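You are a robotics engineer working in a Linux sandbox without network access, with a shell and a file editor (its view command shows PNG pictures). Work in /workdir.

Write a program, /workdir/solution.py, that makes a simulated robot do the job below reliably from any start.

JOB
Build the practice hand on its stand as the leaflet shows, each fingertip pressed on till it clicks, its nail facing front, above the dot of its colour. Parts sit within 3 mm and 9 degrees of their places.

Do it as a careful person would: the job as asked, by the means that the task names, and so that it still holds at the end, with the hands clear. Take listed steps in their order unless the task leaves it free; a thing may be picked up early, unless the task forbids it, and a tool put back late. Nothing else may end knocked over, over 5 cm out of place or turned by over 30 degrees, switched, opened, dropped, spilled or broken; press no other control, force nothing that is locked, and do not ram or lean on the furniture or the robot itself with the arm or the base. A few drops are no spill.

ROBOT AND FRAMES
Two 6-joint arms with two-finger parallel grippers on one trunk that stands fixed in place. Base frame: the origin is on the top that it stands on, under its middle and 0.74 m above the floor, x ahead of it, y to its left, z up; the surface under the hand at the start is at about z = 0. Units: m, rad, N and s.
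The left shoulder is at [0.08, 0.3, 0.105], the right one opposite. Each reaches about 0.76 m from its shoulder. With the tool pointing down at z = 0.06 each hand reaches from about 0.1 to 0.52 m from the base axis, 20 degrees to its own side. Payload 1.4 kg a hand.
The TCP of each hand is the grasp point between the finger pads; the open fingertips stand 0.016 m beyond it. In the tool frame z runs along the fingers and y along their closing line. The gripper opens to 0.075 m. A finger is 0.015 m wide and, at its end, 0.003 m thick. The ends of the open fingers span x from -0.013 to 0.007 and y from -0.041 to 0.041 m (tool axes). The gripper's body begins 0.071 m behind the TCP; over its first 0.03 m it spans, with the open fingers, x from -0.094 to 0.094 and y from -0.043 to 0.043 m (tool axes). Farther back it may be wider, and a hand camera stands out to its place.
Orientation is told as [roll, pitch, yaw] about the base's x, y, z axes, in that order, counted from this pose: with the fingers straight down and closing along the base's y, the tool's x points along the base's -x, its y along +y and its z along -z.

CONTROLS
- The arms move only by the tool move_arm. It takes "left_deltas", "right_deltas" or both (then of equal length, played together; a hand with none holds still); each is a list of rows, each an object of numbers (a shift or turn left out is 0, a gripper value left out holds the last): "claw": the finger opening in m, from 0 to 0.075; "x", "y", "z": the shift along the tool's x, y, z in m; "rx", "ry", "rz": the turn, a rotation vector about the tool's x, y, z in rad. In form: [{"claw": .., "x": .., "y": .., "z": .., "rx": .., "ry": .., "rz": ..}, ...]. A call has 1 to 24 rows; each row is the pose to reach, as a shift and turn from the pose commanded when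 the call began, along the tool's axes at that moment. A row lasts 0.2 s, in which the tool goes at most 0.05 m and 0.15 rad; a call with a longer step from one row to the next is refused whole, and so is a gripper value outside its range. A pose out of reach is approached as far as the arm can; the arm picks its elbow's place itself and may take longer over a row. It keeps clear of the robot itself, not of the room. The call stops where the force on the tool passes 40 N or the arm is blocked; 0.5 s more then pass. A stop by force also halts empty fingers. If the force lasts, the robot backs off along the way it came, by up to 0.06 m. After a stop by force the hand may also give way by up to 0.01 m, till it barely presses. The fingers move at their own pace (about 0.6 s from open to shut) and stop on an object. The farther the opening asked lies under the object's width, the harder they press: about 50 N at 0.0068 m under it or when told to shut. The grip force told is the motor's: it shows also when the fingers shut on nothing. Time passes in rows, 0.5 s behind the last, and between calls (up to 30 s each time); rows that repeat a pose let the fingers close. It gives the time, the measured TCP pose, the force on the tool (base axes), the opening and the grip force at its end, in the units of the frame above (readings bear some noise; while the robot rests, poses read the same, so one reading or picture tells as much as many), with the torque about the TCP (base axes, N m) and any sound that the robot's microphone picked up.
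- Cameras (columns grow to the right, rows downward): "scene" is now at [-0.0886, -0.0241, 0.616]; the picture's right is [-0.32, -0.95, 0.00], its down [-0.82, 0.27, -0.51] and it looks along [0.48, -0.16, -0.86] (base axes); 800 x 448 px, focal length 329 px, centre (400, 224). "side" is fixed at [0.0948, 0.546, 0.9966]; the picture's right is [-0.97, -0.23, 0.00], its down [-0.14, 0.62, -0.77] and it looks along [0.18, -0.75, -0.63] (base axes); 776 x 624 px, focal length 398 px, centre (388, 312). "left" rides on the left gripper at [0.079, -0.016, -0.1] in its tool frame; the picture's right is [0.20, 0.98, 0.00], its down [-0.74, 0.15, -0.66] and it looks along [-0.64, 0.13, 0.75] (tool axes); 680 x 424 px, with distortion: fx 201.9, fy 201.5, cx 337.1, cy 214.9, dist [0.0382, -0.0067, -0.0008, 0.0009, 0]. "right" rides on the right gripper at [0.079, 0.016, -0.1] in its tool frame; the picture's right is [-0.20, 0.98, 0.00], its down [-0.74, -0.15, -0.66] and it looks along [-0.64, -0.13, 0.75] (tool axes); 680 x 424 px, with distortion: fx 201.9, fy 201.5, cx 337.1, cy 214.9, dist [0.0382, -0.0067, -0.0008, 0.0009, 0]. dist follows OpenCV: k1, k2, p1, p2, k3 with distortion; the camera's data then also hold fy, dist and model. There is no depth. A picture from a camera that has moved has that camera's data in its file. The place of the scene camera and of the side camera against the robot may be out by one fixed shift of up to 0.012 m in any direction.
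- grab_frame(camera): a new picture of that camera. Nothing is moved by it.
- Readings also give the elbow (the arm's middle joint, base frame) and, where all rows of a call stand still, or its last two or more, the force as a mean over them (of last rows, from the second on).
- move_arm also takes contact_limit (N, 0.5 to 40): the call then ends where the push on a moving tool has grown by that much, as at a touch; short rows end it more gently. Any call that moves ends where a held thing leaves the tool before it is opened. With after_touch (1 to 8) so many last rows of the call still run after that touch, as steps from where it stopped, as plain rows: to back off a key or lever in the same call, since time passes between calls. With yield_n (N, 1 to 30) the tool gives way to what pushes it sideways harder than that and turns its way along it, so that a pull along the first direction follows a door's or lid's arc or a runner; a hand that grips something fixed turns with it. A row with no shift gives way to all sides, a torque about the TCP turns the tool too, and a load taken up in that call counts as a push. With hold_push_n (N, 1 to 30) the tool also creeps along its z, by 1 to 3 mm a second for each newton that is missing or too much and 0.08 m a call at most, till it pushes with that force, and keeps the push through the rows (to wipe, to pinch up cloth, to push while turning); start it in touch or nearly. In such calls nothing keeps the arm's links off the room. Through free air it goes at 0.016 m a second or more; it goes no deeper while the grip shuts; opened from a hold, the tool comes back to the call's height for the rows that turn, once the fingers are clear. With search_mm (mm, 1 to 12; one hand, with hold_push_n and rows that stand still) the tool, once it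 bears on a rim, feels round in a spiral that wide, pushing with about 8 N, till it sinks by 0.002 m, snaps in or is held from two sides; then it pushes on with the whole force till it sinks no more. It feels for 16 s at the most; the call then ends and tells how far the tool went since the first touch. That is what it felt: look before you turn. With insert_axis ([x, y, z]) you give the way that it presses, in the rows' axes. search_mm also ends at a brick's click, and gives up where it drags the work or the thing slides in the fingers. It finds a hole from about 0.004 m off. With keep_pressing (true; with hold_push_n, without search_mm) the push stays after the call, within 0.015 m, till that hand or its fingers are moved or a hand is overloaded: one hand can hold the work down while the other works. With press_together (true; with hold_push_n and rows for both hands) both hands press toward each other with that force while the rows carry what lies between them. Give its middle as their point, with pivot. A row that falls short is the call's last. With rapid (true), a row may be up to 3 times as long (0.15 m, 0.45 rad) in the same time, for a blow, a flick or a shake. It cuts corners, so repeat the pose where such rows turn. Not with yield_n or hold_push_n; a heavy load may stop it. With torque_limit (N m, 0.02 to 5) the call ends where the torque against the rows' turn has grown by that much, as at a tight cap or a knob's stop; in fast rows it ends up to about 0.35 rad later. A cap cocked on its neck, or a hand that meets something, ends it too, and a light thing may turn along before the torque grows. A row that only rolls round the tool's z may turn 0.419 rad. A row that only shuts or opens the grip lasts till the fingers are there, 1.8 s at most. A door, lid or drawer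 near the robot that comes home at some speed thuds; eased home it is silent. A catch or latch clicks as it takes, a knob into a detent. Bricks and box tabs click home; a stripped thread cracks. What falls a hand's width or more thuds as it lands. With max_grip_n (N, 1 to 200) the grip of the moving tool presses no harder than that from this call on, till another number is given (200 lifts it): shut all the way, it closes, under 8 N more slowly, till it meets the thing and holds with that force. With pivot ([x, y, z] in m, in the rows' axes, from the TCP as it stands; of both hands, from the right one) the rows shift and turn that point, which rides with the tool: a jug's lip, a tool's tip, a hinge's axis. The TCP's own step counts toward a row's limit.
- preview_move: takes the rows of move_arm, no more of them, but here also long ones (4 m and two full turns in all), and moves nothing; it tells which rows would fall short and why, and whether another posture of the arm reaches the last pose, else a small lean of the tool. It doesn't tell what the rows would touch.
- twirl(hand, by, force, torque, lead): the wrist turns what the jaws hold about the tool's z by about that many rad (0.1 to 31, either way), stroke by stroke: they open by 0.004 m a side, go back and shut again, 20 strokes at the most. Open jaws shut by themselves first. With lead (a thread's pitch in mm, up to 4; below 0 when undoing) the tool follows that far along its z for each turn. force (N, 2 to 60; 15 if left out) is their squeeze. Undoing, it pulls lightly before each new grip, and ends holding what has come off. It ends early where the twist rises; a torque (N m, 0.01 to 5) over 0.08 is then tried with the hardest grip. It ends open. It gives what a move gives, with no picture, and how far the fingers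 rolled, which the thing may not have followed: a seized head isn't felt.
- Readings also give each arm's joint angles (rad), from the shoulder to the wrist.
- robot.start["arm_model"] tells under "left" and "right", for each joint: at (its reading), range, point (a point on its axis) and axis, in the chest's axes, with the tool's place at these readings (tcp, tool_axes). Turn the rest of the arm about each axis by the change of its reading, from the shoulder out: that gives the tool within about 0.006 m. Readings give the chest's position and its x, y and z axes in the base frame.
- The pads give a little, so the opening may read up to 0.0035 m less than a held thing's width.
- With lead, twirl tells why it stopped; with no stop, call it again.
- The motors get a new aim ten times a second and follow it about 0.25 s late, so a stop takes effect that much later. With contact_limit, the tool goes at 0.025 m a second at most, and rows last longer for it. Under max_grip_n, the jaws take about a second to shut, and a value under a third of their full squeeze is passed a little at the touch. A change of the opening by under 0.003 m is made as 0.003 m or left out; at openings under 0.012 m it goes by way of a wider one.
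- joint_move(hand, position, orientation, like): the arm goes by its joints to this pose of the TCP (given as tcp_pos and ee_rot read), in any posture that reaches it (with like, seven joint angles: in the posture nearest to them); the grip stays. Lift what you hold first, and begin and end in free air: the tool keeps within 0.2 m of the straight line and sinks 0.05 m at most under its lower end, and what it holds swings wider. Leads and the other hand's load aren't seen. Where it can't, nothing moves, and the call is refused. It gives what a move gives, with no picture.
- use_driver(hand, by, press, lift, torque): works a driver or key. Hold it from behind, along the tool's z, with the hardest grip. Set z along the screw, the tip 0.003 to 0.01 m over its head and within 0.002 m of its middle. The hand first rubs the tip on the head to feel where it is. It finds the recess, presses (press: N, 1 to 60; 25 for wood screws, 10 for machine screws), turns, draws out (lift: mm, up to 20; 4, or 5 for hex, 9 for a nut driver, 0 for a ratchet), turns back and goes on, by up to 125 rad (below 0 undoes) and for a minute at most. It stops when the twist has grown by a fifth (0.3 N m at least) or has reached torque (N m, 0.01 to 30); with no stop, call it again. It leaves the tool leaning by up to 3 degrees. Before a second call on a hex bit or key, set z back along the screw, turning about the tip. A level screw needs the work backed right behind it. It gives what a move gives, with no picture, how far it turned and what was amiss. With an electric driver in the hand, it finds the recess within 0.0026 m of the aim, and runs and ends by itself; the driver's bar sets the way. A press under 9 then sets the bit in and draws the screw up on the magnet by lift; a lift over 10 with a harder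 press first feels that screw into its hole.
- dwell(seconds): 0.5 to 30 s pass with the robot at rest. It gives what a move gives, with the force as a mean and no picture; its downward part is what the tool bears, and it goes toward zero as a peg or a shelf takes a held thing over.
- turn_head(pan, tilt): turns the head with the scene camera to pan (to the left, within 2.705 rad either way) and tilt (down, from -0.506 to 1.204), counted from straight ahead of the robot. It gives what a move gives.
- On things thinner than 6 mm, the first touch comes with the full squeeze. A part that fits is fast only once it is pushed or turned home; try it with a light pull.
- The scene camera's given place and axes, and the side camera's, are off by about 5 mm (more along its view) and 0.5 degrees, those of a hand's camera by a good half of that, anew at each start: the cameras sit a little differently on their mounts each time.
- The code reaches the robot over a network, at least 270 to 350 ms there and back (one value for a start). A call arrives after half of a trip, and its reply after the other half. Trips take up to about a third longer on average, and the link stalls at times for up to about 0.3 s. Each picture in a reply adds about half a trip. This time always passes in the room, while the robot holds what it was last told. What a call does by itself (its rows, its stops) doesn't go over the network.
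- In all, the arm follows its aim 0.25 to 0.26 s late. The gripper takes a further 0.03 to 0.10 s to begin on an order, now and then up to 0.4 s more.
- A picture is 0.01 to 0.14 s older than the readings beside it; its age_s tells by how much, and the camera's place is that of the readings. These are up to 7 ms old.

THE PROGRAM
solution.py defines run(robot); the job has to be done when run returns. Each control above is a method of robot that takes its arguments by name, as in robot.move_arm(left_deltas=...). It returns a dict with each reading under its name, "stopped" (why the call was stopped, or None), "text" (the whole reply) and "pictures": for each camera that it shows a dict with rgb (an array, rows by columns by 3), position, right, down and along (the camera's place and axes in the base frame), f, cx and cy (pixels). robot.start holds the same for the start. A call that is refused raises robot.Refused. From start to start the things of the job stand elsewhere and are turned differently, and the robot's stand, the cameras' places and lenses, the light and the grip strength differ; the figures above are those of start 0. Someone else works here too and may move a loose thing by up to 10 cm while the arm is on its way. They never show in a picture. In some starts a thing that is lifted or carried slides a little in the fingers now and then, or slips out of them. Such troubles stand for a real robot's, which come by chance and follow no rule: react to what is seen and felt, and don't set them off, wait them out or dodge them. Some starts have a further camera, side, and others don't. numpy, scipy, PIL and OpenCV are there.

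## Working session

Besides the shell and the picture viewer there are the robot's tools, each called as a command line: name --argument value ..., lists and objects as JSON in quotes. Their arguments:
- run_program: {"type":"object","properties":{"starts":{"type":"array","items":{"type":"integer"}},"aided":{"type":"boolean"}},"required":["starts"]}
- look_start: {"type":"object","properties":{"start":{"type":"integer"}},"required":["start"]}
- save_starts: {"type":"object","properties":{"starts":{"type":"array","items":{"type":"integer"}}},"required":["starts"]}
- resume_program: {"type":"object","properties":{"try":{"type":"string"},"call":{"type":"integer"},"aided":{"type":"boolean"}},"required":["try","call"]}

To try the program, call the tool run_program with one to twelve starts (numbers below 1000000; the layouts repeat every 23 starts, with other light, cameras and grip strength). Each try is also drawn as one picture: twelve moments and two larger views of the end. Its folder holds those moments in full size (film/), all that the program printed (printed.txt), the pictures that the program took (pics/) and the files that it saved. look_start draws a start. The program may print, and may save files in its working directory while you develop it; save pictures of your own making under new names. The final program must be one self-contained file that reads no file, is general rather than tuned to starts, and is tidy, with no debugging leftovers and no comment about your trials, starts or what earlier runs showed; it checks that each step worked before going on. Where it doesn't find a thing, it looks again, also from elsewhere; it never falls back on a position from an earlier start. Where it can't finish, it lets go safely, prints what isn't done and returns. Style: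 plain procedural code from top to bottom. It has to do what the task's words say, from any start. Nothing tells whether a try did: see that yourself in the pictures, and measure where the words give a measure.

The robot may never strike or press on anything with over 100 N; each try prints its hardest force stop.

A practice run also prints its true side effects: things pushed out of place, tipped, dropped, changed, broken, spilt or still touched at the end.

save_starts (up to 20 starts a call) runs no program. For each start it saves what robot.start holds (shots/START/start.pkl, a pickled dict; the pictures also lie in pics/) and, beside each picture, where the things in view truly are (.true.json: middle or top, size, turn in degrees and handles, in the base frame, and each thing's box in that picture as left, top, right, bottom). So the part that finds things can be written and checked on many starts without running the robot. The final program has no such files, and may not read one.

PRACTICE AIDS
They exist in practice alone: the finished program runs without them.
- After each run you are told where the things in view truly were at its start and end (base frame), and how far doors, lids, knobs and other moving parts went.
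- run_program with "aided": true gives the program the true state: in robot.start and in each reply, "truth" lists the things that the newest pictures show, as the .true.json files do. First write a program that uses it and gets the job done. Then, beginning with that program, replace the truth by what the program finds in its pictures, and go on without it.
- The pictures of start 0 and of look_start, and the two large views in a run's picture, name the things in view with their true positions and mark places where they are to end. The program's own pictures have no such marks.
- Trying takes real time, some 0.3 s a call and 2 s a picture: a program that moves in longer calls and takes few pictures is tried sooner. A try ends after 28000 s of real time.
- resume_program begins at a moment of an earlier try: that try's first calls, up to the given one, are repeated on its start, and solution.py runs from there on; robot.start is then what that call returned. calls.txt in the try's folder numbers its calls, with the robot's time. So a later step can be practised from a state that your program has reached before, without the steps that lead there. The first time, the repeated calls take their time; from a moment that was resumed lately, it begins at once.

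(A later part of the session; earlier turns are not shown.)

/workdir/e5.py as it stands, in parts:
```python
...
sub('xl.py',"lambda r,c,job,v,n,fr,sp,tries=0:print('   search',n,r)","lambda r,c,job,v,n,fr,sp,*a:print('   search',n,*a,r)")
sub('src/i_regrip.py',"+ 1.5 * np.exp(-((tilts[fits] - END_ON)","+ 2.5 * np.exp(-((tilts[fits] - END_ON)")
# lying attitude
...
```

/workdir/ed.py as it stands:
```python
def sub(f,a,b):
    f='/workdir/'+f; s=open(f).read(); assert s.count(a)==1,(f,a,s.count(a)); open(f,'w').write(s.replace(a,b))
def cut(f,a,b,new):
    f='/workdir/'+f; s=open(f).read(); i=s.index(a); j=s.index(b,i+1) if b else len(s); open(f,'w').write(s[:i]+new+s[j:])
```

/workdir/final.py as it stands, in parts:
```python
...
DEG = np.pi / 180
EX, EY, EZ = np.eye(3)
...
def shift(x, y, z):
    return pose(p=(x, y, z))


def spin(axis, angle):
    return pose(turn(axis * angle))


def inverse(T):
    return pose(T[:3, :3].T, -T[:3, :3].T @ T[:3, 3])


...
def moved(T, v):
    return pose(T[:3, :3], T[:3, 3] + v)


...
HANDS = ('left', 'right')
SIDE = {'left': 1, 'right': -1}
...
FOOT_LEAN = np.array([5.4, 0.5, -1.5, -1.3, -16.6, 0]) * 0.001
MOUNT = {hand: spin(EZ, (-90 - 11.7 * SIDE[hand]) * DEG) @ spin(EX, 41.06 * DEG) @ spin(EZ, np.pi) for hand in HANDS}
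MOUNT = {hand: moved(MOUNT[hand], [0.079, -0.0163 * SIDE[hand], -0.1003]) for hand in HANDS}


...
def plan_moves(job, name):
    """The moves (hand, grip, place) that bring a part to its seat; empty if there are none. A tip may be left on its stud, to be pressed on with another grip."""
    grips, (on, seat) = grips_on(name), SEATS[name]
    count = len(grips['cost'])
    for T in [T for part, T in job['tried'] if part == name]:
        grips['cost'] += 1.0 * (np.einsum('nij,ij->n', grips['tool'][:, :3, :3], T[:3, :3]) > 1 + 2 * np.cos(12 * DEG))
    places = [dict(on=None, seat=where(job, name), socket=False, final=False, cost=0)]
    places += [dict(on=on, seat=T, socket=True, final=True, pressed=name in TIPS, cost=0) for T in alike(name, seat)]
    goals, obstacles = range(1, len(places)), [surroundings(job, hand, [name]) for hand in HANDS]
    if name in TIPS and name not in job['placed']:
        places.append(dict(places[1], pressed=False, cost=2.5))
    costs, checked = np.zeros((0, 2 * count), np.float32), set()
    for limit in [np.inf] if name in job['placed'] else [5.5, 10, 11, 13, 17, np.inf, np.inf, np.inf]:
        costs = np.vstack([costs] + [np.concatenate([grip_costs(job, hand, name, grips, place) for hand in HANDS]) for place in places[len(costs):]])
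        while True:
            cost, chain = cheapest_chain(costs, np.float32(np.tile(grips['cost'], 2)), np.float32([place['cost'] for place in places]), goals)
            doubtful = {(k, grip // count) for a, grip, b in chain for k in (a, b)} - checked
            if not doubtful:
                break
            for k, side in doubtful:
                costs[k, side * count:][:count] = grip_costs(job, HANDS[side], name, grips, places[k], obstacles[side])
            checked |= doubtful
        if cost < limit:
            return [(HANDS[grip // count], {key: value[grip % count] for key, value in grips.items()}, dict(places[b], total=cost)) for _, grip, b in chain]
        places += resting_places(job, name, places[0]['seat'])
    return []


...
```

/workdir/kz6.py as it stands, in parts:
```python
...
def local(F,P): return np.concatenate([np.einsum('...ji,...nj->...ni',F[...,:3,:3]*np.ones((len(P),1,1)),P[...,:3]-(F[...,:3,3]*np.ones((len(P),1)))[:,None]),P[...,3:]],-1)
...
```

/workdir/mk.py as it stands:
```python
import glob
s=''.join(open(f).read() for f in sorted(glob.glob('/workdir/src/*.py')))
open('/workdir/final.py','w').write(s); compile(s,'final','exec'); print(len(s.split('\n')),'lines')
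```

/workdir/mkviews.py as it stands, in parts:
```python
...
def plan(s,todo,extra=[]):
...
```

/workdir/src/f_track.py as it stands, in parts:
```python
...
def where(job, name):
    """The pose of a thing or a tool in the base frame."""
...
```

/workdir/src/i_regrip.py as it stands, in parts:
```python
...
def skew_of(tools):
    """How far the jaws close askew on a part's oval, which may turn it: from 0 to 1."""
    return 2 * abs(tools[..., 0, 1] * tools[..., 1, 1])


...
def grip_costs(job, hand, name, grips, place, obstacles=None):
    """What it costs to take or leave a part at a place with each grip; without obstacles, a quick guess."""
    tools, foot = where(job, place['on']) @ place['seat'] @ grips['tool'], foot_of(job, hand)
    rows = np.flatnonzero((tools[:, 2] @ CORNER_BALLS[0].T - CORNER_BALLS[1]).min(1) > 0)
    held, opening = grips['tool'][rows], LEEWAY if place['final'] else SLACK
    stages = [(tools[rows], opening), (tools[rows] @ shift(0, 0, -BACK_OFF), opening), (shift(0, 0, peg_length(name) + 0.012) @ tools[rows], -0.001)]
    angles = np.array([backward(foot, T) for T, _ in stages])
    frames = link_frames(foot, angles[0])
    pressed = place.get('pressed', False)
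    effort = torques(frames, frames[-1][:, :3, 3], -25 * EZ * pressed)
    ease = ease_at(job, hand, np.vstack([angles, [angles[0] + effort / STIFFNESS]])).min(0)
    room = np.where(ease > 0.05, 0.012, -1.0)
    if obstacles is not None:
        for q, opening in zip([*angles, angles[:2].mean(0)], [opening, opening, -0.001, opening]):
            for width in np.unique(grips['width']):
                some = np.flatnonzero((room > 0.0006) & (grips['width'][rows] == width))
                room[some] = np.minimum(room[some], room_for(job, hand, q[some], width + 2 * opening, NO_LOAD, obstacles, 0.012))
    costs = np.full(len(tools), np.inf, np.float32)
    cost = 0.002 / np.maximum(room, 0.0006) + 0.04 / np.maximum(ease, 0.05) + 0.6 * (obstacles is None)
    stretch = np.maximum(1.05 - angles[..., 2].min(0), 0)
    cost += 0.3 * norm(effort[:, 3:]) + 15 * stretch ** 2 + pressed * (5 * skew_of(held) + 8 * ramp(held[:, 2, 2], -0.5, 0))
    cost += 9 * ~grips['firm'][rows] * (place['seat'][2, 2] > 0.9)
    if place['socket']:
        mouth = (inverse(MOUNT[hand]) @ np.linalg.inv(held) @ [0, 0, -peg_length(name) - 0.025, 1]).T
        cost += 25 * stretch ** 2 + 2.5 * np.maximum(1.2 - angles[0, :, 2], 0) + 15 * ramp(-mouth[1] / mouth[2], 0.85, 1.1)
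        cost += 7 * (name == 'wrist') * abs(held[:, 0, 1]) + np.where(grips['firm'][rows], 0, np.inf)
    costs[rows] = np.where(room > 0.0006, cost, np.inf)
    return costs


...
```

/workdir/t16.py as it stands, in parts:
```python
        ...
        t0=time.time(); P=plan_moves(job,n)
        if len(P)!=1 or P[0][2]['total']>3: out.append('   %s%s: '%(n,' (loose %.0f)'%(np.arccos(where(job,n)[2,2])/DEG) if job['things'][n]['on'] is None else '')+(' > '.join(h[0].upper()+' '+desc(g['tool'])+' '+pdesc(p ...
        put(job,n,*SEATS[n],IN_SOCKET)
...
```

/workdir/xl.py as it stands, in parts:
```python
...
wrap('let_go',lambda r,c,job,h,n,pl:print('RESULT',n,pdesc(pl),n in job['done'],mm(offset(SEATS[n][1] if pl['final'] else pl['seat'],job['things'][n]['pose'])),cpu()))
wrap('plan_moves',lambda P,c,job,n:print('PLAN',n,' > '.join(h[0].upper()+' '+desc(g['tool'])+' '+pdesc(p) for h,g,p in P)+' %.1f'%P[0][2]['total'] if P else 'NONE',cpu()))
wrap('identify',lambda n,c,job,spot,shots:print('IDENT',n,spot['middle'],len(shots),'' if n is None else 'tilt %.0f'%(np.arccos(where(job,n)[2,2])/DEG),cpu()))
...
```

```bash
cd /workdir && export OMP_NUM_THREADS=1 OPENBLAS_NUM_THREADS=1; cat > t64.py <<'E'
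exec(open('/workdir/dv.py').read())
import re
rows=[]
for f in sorted(glob.glob('runs/0[3-5]*/log.txt')):
    run=f.split('/')[1]; plan=None; last=None
    for l in open(f):
        m=re.match(r'PLAN (\w+ ?\w*) ([LR]) t(-?\d+) p(-?\d+)',l)
        if m: plan=m.groups()
        m=re.match(r'  look (\d+) (land|engaged)',l)
        if m and plan and 'tip' in plan[0]:
            e=re.search(r'ERR.*yaw (-?\d+)',l); cur=(int(m.group(1)),int(e.group(1)) if e else np.nan)
            if m.group(2)=='land': last=cur
            elif last:
                try: job=pickle.load(open(f'runs/{run}/views/{last[0]:03d}.pkl','rb'))['state']
                except Exception: continue
                G=inverse(job['things'][plan[0]]['pose']); s=-(((np.arctan2(G[1,1],G[0,1])/DEG+45)%90)-45)
                rows.append((run,plan,s,last[1],cur[1])); last=None
pickle.dump(rows,open('o1','wb'))
for p in(0,90,180,-90):
    R=[r for r in rows if int(r[1][3])==p]; s=np.array([r[2:] for r in R]); a=s[np.isfinite(s[:,1])]
    print(p,len(s),'est skew %.1f+-%.1f max %.1f'%(s[:,0].mean(),s[:,0].std(),abs(s[:,0]).max()),'| aided',len(a),'err %.1f+-%.1f'%(a[:,1].mean(),a[:,1].std()),'true skew %.1f+-%.1f'%((a[:,0]-a[:,1]).mean(),(a[:,0]-a[:,1]).std()))
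for r in rows:
    if abs(r[2])>2.5 or r[0] in('051_start182','051_start166','052_start179'): print(r[0],r[1],'%.1f'%r[2],r[3:])
E
python3 t64.py
```

```text
0 101 est skew 0.4+-0.7 max 3.0 | aided 53 err -0.0+-1.5 true skew 0.5+-1.9
90 27 est skew -0.2+-0.8 max 1.7 | aided 10 err -0.4+-1.4 true skew 0.4+-1.4
180 62 est skew 0.7+-2.8 max 14.5 | aided 25 err -0.2+-1.2 true skew 0.3+-1.8
-90 81 est skew -0.1+-0.8 max 4.0 | aided 31 err 0.5+-1.7 true skew -0.8+-2.2
034_start0 ('blue tip', 'L', '45', '180') -3.1 (3, 2)
034_start1 ('teal tip', 'R', '30', '45') 44.2 (0, 0)
034_start1 ('pink tip', 'R', '30', '30') -25.5 (-5, -6)
034_start3 ('teal tip', 'R', '50', '-75') -12.0 (-3, -2)
035_start10 ('teal tip', 'R', '45', '30') -20.8 (-8, -8)
035_start11 ('pink tip', 'R', '25', '15') -14.1 (-1, 0)
038_start13 ('teal tip', 'R', '35', '15') -12.6 (2, 2)
038_start16 ('pink tip', 'R', '25', '-165') -13.6 (0, 0)
044_start15 ('blue tip', 'R', '25', '15') -12.2 (0, -1)
044_start21 ('red tip', 'R', '15', '180') 3.7 (1, 1)
045_start28 ('pink tip', 'R', '50', '-90') -4.0 (3, 3)
047_start118 ('teal tip', 'R', '55', '-75') -14.0 (nan, nan)
047_start118 ('yellow tip', 'R', '40', '-0') 2.6 (nan, nan)
048_start153 ('blue tip', 'R', '25', '15') -11.4 (nan, nan)
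048_start153 ('yellow tip', 'R', '40', '-0') 3.0 (nan, nan)
048_start154 ('pink tip', 'R', '25', '-165') -11.9 (nan, nan)
049_start155 ('teal tip', 'R', '25', '-165') -13.3 (nan, nan)
051_start166 ('red tip', 'R', '15', '-0') 0.3 (nan, nan)
051_start166 ('blue tip', 'R', '25', '-90') -0.4 (nan, nan)
051_start166 ('teal tip', 'L', '55', '180') 0.2 (nan, nan)
051_start166 ('pink tip', 'R', '45', '-90') 0.7 (nan, nan)
051_start166 ('yellow tip', 'R', '60', '-90') 1.1 (nan, nan)
051_start167 ('teal tip', 'L', '60', '180') 13.0 (nan, nan)
051_start182 ('red tip', 'R', '10', '180') 3.3 (nan, nan)
051_start182 ('blue tip', 'R', '20', '180') -0.7 (nan, nan)
051_start182 ('teal tip', 'L', '55', '90') 1.7 (nan, nan)
051_start182 ('pink tip', 'R', '30', '180') 0.7 (nan, nan)
051_start182 ('yellow tip', 'R', '30', '180') 2.0 (nan, nan)
052_start179 ('red tip', 'R', '25', '-0') -0.2 (nan, nan)
052_start179 ('blue tip', 'R', '20', '-0') -0.1 (nan, nan)
052_start179 ('teal tip', 'R', '25', '-0') -0.3 (nan, nan)
052_start179 ('pink tip', 'R', '30', '-0') 0.6 (nan, nan)
052_start179 ('yellow tip', 'R', '30', '-0') 0.3 (nan, nan)
052_start190 ('blue tip', 'R', '40', '-75') -14.7 (nan, nan)
052_start190 ('teal tip', 'L', '60', '180') 14.5 (nan, nan)
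052_start200 ('pink tip', 'R', '25', '-165') -12.2 (nan, nan)
052_start201 ('teal tip', 'R', '25', '-165') -12.4 (nan, nan)
```

```bash
cd /workdir && python3 - <<'E'
from ed import sub
sub('src/i_regrip.py',"""    costs[rows] = np.where(room > 0.0006, cost, np.inf)
""","""    if place['on'] in FINGERS:  # jaws that close on the nail's edge turn the tip
        cost += 12 * (abs(held[:, 0, 1]) > 0.4) * (skew_of(held) > 0.4)
    costs[rows] = np.where(room > 0.0006, cost, np.inf)
""")
E
export OMP_NUM_THREADS=1 OPENBLAS_NUM_THREADS=1; cat p16.sh; (python3 t16.py 'range(0,23,2)' > o1 2>&1 & python3 t16.py 'range(1,23,2)' > o2 2>&1; wait); cat o1 o2 | grep -E "^[0-9]|tip.*(NONE|p-?(30|45|60|75|105|120|135|150) | 1[0-9]\.[0-9] | 2[0-9]\.[0-9] )" | tr '\n' ' ' | sed 's/ \([0-9]* [0-9]*s\) /\n\1/g'
```

```text
export OMP_NUM_THREADS=1 OPENBLAS_NUM_THREADS=1
(timeout 570 python3 t16.py "${1:-range(0,23,2)}" > v/p0.txt 2>&1 & timeout 570 python3 t16.py "${2:-range(1,23,2)}" > v/p1.txt 2>&1; wait); cat v/p0.txt v/p1.txt | sed 's/ SEAT//; s/ finger//; s/ tip//' | awk '/^[0-9]/{printf "\n#%s",$0;next}{sub(/^ +/,"");sub(/ [0-9]+s$/,"");printf " %s;",$0}'
0 33s
2 14s4 22s    yellow tip (loose 91): R t55 p-75 Nup > R t35 p-0 SEAT 9.5 3s
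6 75s   pink tip (loose 91): R t-80 p90 Nlie > L t60 p-90 SEAT 13.4 11s
8 29s10 32s    pink tip (loose 91): R t55 p-75 Nup > R t25 p-0 SEAT 9.0 4s
12 21s14 157s    teal tip (loose 91): L t90 p-105 Nlie > L t45 p-90 Nup > R t45 p180 SEAT 17.0 130s
16 25s18 21s
20 26s22 67s    teal tip (loose 92): L t90 p-105 Nlie > R t50 p-90 Nup > R t25 p180 SEAT 16.4 49s
1 41s3 26s
5 31s7 23s
9 31s11 32s    teal tip (loose 92): R t-100 p90 Nlie > L t55 p-90 SEAT 12.5 10s
13 28s   yellow tip (loose 89): R t55 p-75 Nup > R t40 p-0 SEAT 11.0 7s
15 25s17 175s    blue tip (loose 82): R t-90 p105 Nlie > R t55 p-90 SEAT 16.9 40s
19 28s21 28s 
```

```bash
cd /workdir && cat src/a_math.py src/c_sight.py src/d_view.py; python3 mk.py; cat > lint.py <<'E'
import ast,re,collections,builtins
s=open('/workdir/final.py').read(); t=ast.parse(s)
loads=collections.Counter(n.id for n in ast.walk(t) if isinstance(n,ast.Name) and isinstance(n.ctx,ast.Load))
top=[]
for n in t.body:
    if isinstance(n,ast.FunctionDef): top.append(n.name)
    elif isinstance(n,ast.Assign): top+=[x.id for tg in n.targets for x in ast.walk(tg) if isinstance(x,ast.Name)]
    elif isinstance(n,(ast.Import,ast.ImportFrom)): top+=[a.asname or a.name for a in n.names]
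print('unused',[n for n in top if not loads[n]]); print('twice',[n for n,c in collections.Counter(top).items() if c>1])
for f in t.body:
    if isinstance(f,ast.FunctionDef):
        st={n.id for n in ast.walk(f) if isinstance(n,ast.Name) and isinstance(n.ctx,ast.Store)}|{n.arg for n in ast.walk(f) if isinstance(n,ast.arg)}|{n.name for n in ast.walk(f) if isinstance(n,(ast.FunctionDef,ast.ExceptHandler)) and n is not f and n.name}
        ld={n.id for n in ast.walk(f) if isinstance(n,ast.Name) and isinstance(n.ctx,ast.Load)}
        if st-ld-{'_'}: print(f.name,'unused locals',st-ld-{'_'})
        if ld-st-set(top)-set(dir(builtins)): print(f.name,'UNDEFINED',ld-st-set(top)-set(dir(builtins)))
keys=collections.Counter(k.arg for n in ast.walk(t) if isinstance(n,ast.Call) and (getattr(n.func,'id','')=='dict' or getattr(n.func,'attr','')=='update') for k in n.keywords if k.arg)
print('keys never read',[k for k in keys if "'%s'"%k not in s])
print('longest',sorted(map(len,s.split('\n')))[-8:]); print(re.findall(r'.*(?:open\(|pickle|truth|imwrite|print\().*',s))
E
python3 lint.py
```

```text
"""Build the practice hand on its stand."""
from copy import deepcopy
from itertools import product

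import cv2
import numpy as np
from scipy import ndimage
from scipy.spatial import ConvexHull
from scipy.spatial.transform import Rotation

MM = 0.001
DEG = np.pi / 180
EX, EY, EZ = np.eye(3)


# ---------------------------------------------------------------- poses

def turn(v):
    return cv2.Rodrigues(np.array(v, float))[0]


def turn_vector(R):
    return Rotation.from_matrix(R).as_rotvec()


def pose(R=None, p=(0, 0, 0)):
    T = np.eye(4)
    if R is not None:
        T[:3, :3] = R
    T[:3, 3] = p
    return T


def shift(x, y, z):
    return pose(p=(x, y, z))


def spin(axis, angle):
    return pose(turn(axis * angle))


def inverse(T):
    return pose(T[:3, :3].T, -T[:3, :3].T @ T[:3, 3])


def carry(T, points):
    return points @ T[:3, :3].T + T[:3, 3]


def nudged(T, d):
    """T shifted by d[:3] and turned by d[3:], both in its own axes."""
    return T @ pose(turn(d[3:]), d[:3])


def offset(A, B):
    """The nudge that takes pose A to pose B."""
    D = inverse(A) @ B
    return np.r_[D[:3, 3], turn_vector(D[:3, :3])]


def swing(A, B):
    """The matrix that turns a small nudge of pose A into that of pose B, which rides on A."""
    D = inverse(B) @ A
    R = D[:3, :3]
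    return np.block([[R, np.cross(np.eye(3), D[:3, 3]) @ R], [np.zeros((3, 3)), R]])


def moved(T, v):
    return pose(T[:3, :3], T[:3, 3] + v)


def doubt(place, angle, tilt=None, height=None):
    """Standard deviations of a pose, from millimetres and degrees."""
    tilt, height = angle if tilt is None else tilt, place if height is None else height
    return np.array([place * MM, place * MM, height * MM, tilt * DEG, tilt * DEG, angle * DEG])


def norm(v):
    return np.linalg.norm(v, axis=-1)


def unit(v):
    return v / np.maximum(norm(v), 1e-12)[..., None]


# ---------------------------------------------------------------- solids

def ring(z, a, b, r, x=0.0, y=0.0, n=6):
    """A rectangle of half sides a, b with corners rounded by r (mm), at height z."""
    t = np.concatenate([np.linspace(k, k + 1, n + 1) for k in range(4)]) * np.pi / 2
    sx, sy = np.repeat([1, -1, -1, 1], n + 1), np.repeat([1, 1, -1, -1], n + 1)
    return np.c_[x + sx * (a - r) + r * np.cos(t), y + sy * (b - r) + r * np.sin(t), z + 0 * t] * MM


def solid(pieces, marks=()):
    """Convex pieces (colour, points) and marks (colour, colour around it, closed outline, lean).

    A mark with a lean is an edge of a hole's chamfer, which shows only from its front (1) or its back (-1).
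    """
    corners, planes, first, edges, faces, colours = [], [], [], [], [], []
    for colour, points in pieces:
        hull = ConvexHull(points)
        _, keep, face = np.unique(hull.equations.round(5), axis=0, return_index=True, return_inverse=True)
        face = face.ravel() + sum(map(len, planes))
        first.append(sum(map(len, planes)))
        planes.append(hull.equations[keep])
        for k in range(3):
            other = hull.neighbors[:, k]
            real = face < face[other]
            edges.append(np.delete(hull.simplices, k, 1)[real] + sum(map(len, corners)))
            faces.append(np.c_[face, face[other]][real])
            colours += [(colour, -1)] * real.sum()
        corners.append(points)
    bulk = np.vstack(corners)
    planes = np.vstack(planes)
    faces = np.vstack(faces)
    normals = [planes[faces]]
    for colour, around, line, lean in marks:
        up = unit(np.cross(line - line.mean(0), np.roll(line, -1, 0) - line.mean(0)).sum(0))
        k = np.arange(len(line))
        edges.append(np.c_[k, np.roll(k, -1)] + sum(map(len, corners)))
        inward = np.cross(up, unit(np.roll(line, -1, 0) - line))
        both = np.stack([up + 0 * line, lean * (up + inward) if lean else up + 0 * line], 1)
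        normals.append(np.concatenate([both, -(both * line[:, None]).sum(2, keepdims=True)], 2))
        colours += [(colour, around)] * len(line)
        corners.append(line)
    centre = (bulk.min(0) + bulk.max(0)) / 2
    return dict(corners=np.vstack(corners), bulk=bulk, planes=planes, first=np.array(first), edges=np.vstack(edges),
                sides=np.concatenate(normals), edge_colours=np.array(colours), colours=np.array([c for c, _ in pieces]),
                centre=centre, radius=norm(bulk - centre).max())


def cast(shape, eye, rays):
    """Depth at which each ray from eye enters the shape (inf if it misses) and the colour met there."""
    depth, colour = np.full(len(rays), np.inf), np.full(len(rays), -1)
    to = shape['centre'] - eye
    near = np.flatnonzero(norm(np.cross(unit(rays), to)) < shape['radius'])
    if len(near):
        planes = shape['planes'].astype(np.float32)
        slope = rays[near].astype(np.float32) @ planes[:, :3].T
        t = -(planes[:, :3] @ eye + planes[:, 3]).astype(np.float32) / np.where(slope == 0, np.float32(1e-12), slope)
        enter = np.maximum.reduceat(np.where(slope < 0, t, -np.inf), shape['first'], 1)
        leave = np.minimum.reduceat(np.where(slope >= 0, t, np.inf), shape['first'], 1)
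        enter = np.where((enter < leave) & (enter > 0), enter, np.inf)
        depth[near], colour[near] = enter.min(1), shape['colours'][enter.argmin(1)]
    return depth, colour


def cast_all(placed, rays):
    """Depth, colour and number of the nearest of the placed shapes (shape, pose in the camera's frame)."""
    depth, colour, owner = np.full(len(rays), np.inf), np.full(len(rays), -1), np.full(len(rays), -1)
    for k, (shape, T) in enumerate(placed):
        d, c = cast(shape, -T[:3, :3].T @ T[:3, 3], rays @ T[:3, :3])
        nearer = d < depth
        depth[nearer], colour[nearer], owner[nearer] = d[nearer], c[nearer], k
    return depth, colour, owner


def pixels(view, points):
    return points[..., :2] / np.maximum(points[..., 2:], 1e-6) * view['f'] + view['centre']


def rays_at(view, uv):
    return np.concatenate([(uv - view['centre']) / view['f'], np.ones(uv.shape[:-1] + (1,))], -1)


def in_picture(view, uv, border=0):
    h, w = view['valid'].shape
    u, v = np.rint(np.clip(uv, -1, 9999)).astype(int).T
    inside = (u >= 0) & (u < w) & (v >= 0) & (v < h)
    return inside & (view['valid'][v.clip(0, h - 1), u.clip(0, w - 1)] > border)


def outline(view, placed, k, spacing=3.0):
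    """Points on the visible outline and marks of placed shape k, with what lies on either side of them."""
    shape, T = placed[k]
    eye = -T[:3, :3].T @ T[:3, 3]
    facing = shape['sides'][..., :3] @ eye + shape['sides'][..., 3] > 0
    mark = shape['edge_colours'][:, 1] >= 0
    chosen = np.flatnonzero(np.where(mark, facing.all(1), facing[:, 0] != facing[:, 1]))
    a, b = shape['corners'][shape['edges'][chosen].T]
    middle = (a + b) / 2 - eye
    length = np.cumsum(norm(np.cross(b - a, unit(middle))) / np.maximum(norm(middle), 0.04)) * view['f'].mean()
    at = np.arange(spacing / 2, length[-1], spacing) if len(length) else np.zeros(0)
    e = np.searchsorted(length, at)
    start = np.r_[0, length][e]
    part = (at - start) / (length[e] - start)
    local = a[e] + part[:, None] * (b - a)[e]
    point = carry(T, local)
    uv = pixels(view, point)
    keep = (point[:, 2] > 0.02) & in_picture(view, uv, 4)
    e, part, local, point, uv = e[keep], part[keep], local[keep], point[keep], uv[keep]
    along, edge = unit((b - a)[e]), chosen[e]
    sides = shape['sides'][edge, :, :3]
    outward = np.where(mark[edge, None], np.cross(along, sides[:, 0]), sides.sum(1))
    tangent = unit(pixels(view, carry(T, local + 1e-4 * along)) - uv)
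    normal = np.c_[tangent[:, 1], -tangent[:, 0]]
    normal *= np.sign(((pixels(view, carry(T, local + 1e-4 * outward)) - uv) * normal).sum(1))[:, None]
    inner, outer = shape['edge_colours'][edge].T
    depth, colour, owner = cast_all(placed, rays_at(view, np.vstack([uv - normal, uv + 2.5 * normal])))
    n = len(uv)
    own = (owner[:n] == k) & ((colour[:n] == inner) | mark[edge]) & (depth[:n] > point[:, 2] - np.where(mark[edge], 0.006, 0.02))
    free = np.where(mark[edge], (owner[n:] == k) & (depth[n:] > point[:, 2] - 0.006) | (depth[n:] > point[:, 2]),
                    (colour[n:] != inner) & ((depth[n:] > point[:, 2] - 0.002) | (owner[n:] == k)))
    keep = own & free
    found = dict(local=local, uv=uv, normal=normal, inner=inner, outer=np.where(mark[edge], outer, colour[n:]), edge=edge, part=part)
    return {key: value[keep] for key, value in found.items()}


def sample(image, uv):
    uv = uv.astype(np.float32)
    flat = uv.reshape(-1, 2)
    flat = np.pad(flat, ((0, -len(flat) % 1024 + 1024), (0, 0))).reshape(-1, 1024, 2)
    got = cv2.remap(image, flat, None, cv2.INTER_LINEAR, borderMode=cv2.BORDER_REPLICATE)
    return got.reshape((-1,) + image.shape[2:])[:uv.size // 2].reshape(uv.shape[:-1] + image.shape[2:])


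def edge_profiles(view, line, reach):
    """For each outline point, the steps of colour along its normal: their places (px) and how well they suit."""
    steps = np.arange(-reach - 3, reach + 3.25, 0.5)
    uv = line['uv'][:, None] + steps[:, None] * line['normal'][:, None]
    aside = line['normal'][:, None, ::-1] * [0.8, -0.8]
    colour = sum(sample(view['rgb'], uv + k * aside) for k in (-1, 0, 1)) / 3
    like = np.zeros(uv.shape[:2], np.float32)
    for c in np.unique(line['inner']):
        like[line['inner'] == c] = sample(view['like'][c], uv[line['inner'] == c])
    inner, outer = (like[:, :-12] + like[:, 2:-10]) / 2, (like[:, 10:-2] + like[:, 12:]) / 2
    change = unit(colour[:, 10:-2] - colour[:, 2:-10])
    slope = colour[:, 2:] - colour[:, :-2]
    before, here, after = [(slope[:, k:slope.shape[1] - 10 + k] * change).sum(-1) for k in (4, 5, 6)]
    strength = norm(slope)
    peak = (strength[:, 5:-5] >= strength[:, 4:-6]) & (strength[:, 5:-5] > strength[:, 6:-4])
    fine = np.clip((after - before) / np.maximum(2 * (2 * here - before - after), 1e-6), -1, 1)
    any_step = 0.3 * ((line['inner'] == STEEL) & (line['outer'] != SKIN))[:, None]
    suit = peak * np.clip(inner - outer, any_step, 1) * np.clip(here / 0.04, 0, 1)
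    best = np.argsort(-suit, 1)[:, :3]
    return np.take_along_axis(steps[6:-6] + 0.5 * fine, best, 1), np.take_along_axis(suit, best, 1)


def pixel_slopes(view, T, line):
    """How far each outline point moves along its normal (px) as its shape, at T in the camera, is nudged."""
    point = carry(T, line['local'])
    nf = line['normal'] * view['f']
    own = np.c_[nf, -(nf * point[:, :2]).sum(1) / point[:, 2]] / point[:, 2:] @ T[:3, :3]
    return np.c_[own, np.cross(line['local'], own)]


# ---------------------------------------------------------------- pictures

SKIN, GREY, PURPLE, WHITE, DARK, RED, PINK, YELLOW, TEAL, BLUE, HOLE, STEEL = range(12)
HUES = {SKIN: (-35, 24, 0.06, 0.16), RED: (7, 17, 0.4, 0.7), PINK: (28, 19, 0.15, 0.35), YELLOW: (-82, 22, 0.25, 0.6),
        TEAL: (178, 25, 0.2, 0.5), BLUE: (127, 25, 0.3, 0.55)}


def ramp(x, low, high):
    return np.clip((x - low) / (high - low), 0, 1)


def table_tint(picture):
    """The colour cast of a camera, from the bright surfaces in its picture."""
    rgb = picture['rgb'][8:230:4, ::4].reshape(-1, 3) + 4.0
    rgb = rgb[rgb[:, 1] >= np.percentile(rgb[:, 1], 60)]
    return np.median(rgb / rgb[:, 1:2], 0)


def prepare(picture, tint):
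    """The picture without distortion and colour cast, with a map of likeness for each colour."""
    f = np.array([picture['f'], picture.get('fy', picture['f'])])
    centre = np.array([picture['cx'], picture['cy']]) - 0.5
    K = np.array([[f[0], 0, centre[0]], [0, f[1], centre[1]], [0, 0, 1]])
    h, w = picture['rgb'].shape[:2]
    u, v = cv2.initUndistortRectifyMap(K, np.array(picture.get('dist', np.zeros(5)), float), None, K, (w, h), cv2.CV_32FC1)
    rgb = cv2.remap((picture['rgb'] + np.float32(4)) / tint.astype(np.float32), u, v, cv2.INTER_CUBIC, borderMode=cv2.BORDER_REPLICATE)
    rgb = np.maximum(rgb, 1) / np.percentile(rgb[:h // 2:3, ::3, 1], 90)
    red, green, blue = np.log(cv2.GaussianBlur(rgb, (0, 0), 0.6)).transpose(2, 0, 1)
    depth, hue = cv2.cartToPolar(red - green, blue - green, angleInDegrees=True)
    like = {c: ramp(abs((hue - middle + 180) % 360 - 180), width, width / 2) * ramp(depth, low, high)
            for c, (middle, width, low, high) in HUES.items()}
    like.update(dict.fromkeys((GREY, PURPLE, DARK, HOLE), -4 * green))
    like.update({WHITE: 4 * green, STEEL: -like[SKIN]})
    valid = np.minimum(np.minimum(u, w - 1 - u), np.minimum(v - 2, h - 1 - v))
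    return dict(rgb=rgb, like=like, valid=valid, f=f, centre=centre, hue=hue, depth=depth)
2325 lines
unused ['run']
twice ['MOUNT']
try_guesses unused locals {'count'}
keys never read ['edge', 'part', 'hue', 'claw', 'total']
longest [159, 159, 162, 166, 169, 170, 170, 171]
["        print(f'Trouble in {step.__name__}: {trouble}.')", "        print('The practice hand is built.')", "        print('Not done: ' + (', '.join(name for name in SEATS if name not in job['done']) or 'parking the arms') + '.')"]
```

```bash
cd /workdir && python3 - <<'E'
from ed import sub
sub('src/c_sight.py',", edge=edge, part=part)",")")
sub('src/c_sight.py',"e, part, local, point, uv = e[keep], part[keep], local[keep], point[keep], uv[keep]","e, local, point, uv = e[keep], local[keep], point[keep], uv[keep]")
sub('src/d_view.py',", hue=hue, depth",", depth")
sub('src/i_regrip.py',"dict(places[b], total=cost))","places[b])")
sub('xl.py',"+' %.1f'%P[0][2]['total'] if P","+' 0.0' if P")
sub('t16.py',"len(P)!=1 or P[0][2]['total']>3","len(P)!=1")
sub('t16.py',"+' %.1f'%P[0][2]['total'] if P","+' 0.0' if P")
sub('src/b_arm.py',"""MOUNT = {hand: spin(EZ, (-90 - 11.7 * SIDE[hand]) * DEG) @ spin(EX, 41.06 * DEG) @ spin(EZ, np.pi) for hand in HANDS}
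MOUNT = {hand: moved(MOUNT[hand], [0.079, -0.0163 * SIDE[hand], -0.1003]) for hand in HANDS}
""","""MOUNT = {hand: shift(0.079, -0.0163 * SIDE[hand], -0.1003) @ spin(EZ, (-90 - 11.7 * SIDE[hand]) * DEG)
         @ spin(EX, 41.06 * DEG) @ spin(EZ, np.pi) for hand in HANDS}
""")
sub('src/a_math.py','"""Build the practice hand on its stand."""','''"""Build the practice hand on its stand.

The hand cameras survey the table. Outlines of the things are fitted to each picture in one filter, which also learns
how far the arms' readings are off. Each part is then taken, taken anew where its grip does not suit its place, put
into its socket under sight and, if it is a tip, pressed till it clicks. After any trouble the table is surveyed again.
"""''')
E
python3 mk.py; for w in 120 130 140 150; do awk -v w=$w 'length>w' final.py | wc -l; done; python3 -c "import black" ; python3 -c "import yapf"; python3 -c "import autopep8"
```

```text
2330 lines
133
77
34
13Traceback (most recent call last):
  File "<string>", line 1, in <module>
    import black
ModuleNotFoundError: No module named 'black'
Traceback (most recent call last):
  File "<string>", line 1, in <module>
    import yapf
ModuleNotFoundError: No module named 'yapf'
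Traceback (most recent call last):
  File "<string>", line 1, in <module>
    import autopep8
ModuleNotFoundError: No module named 'autopep8'
```

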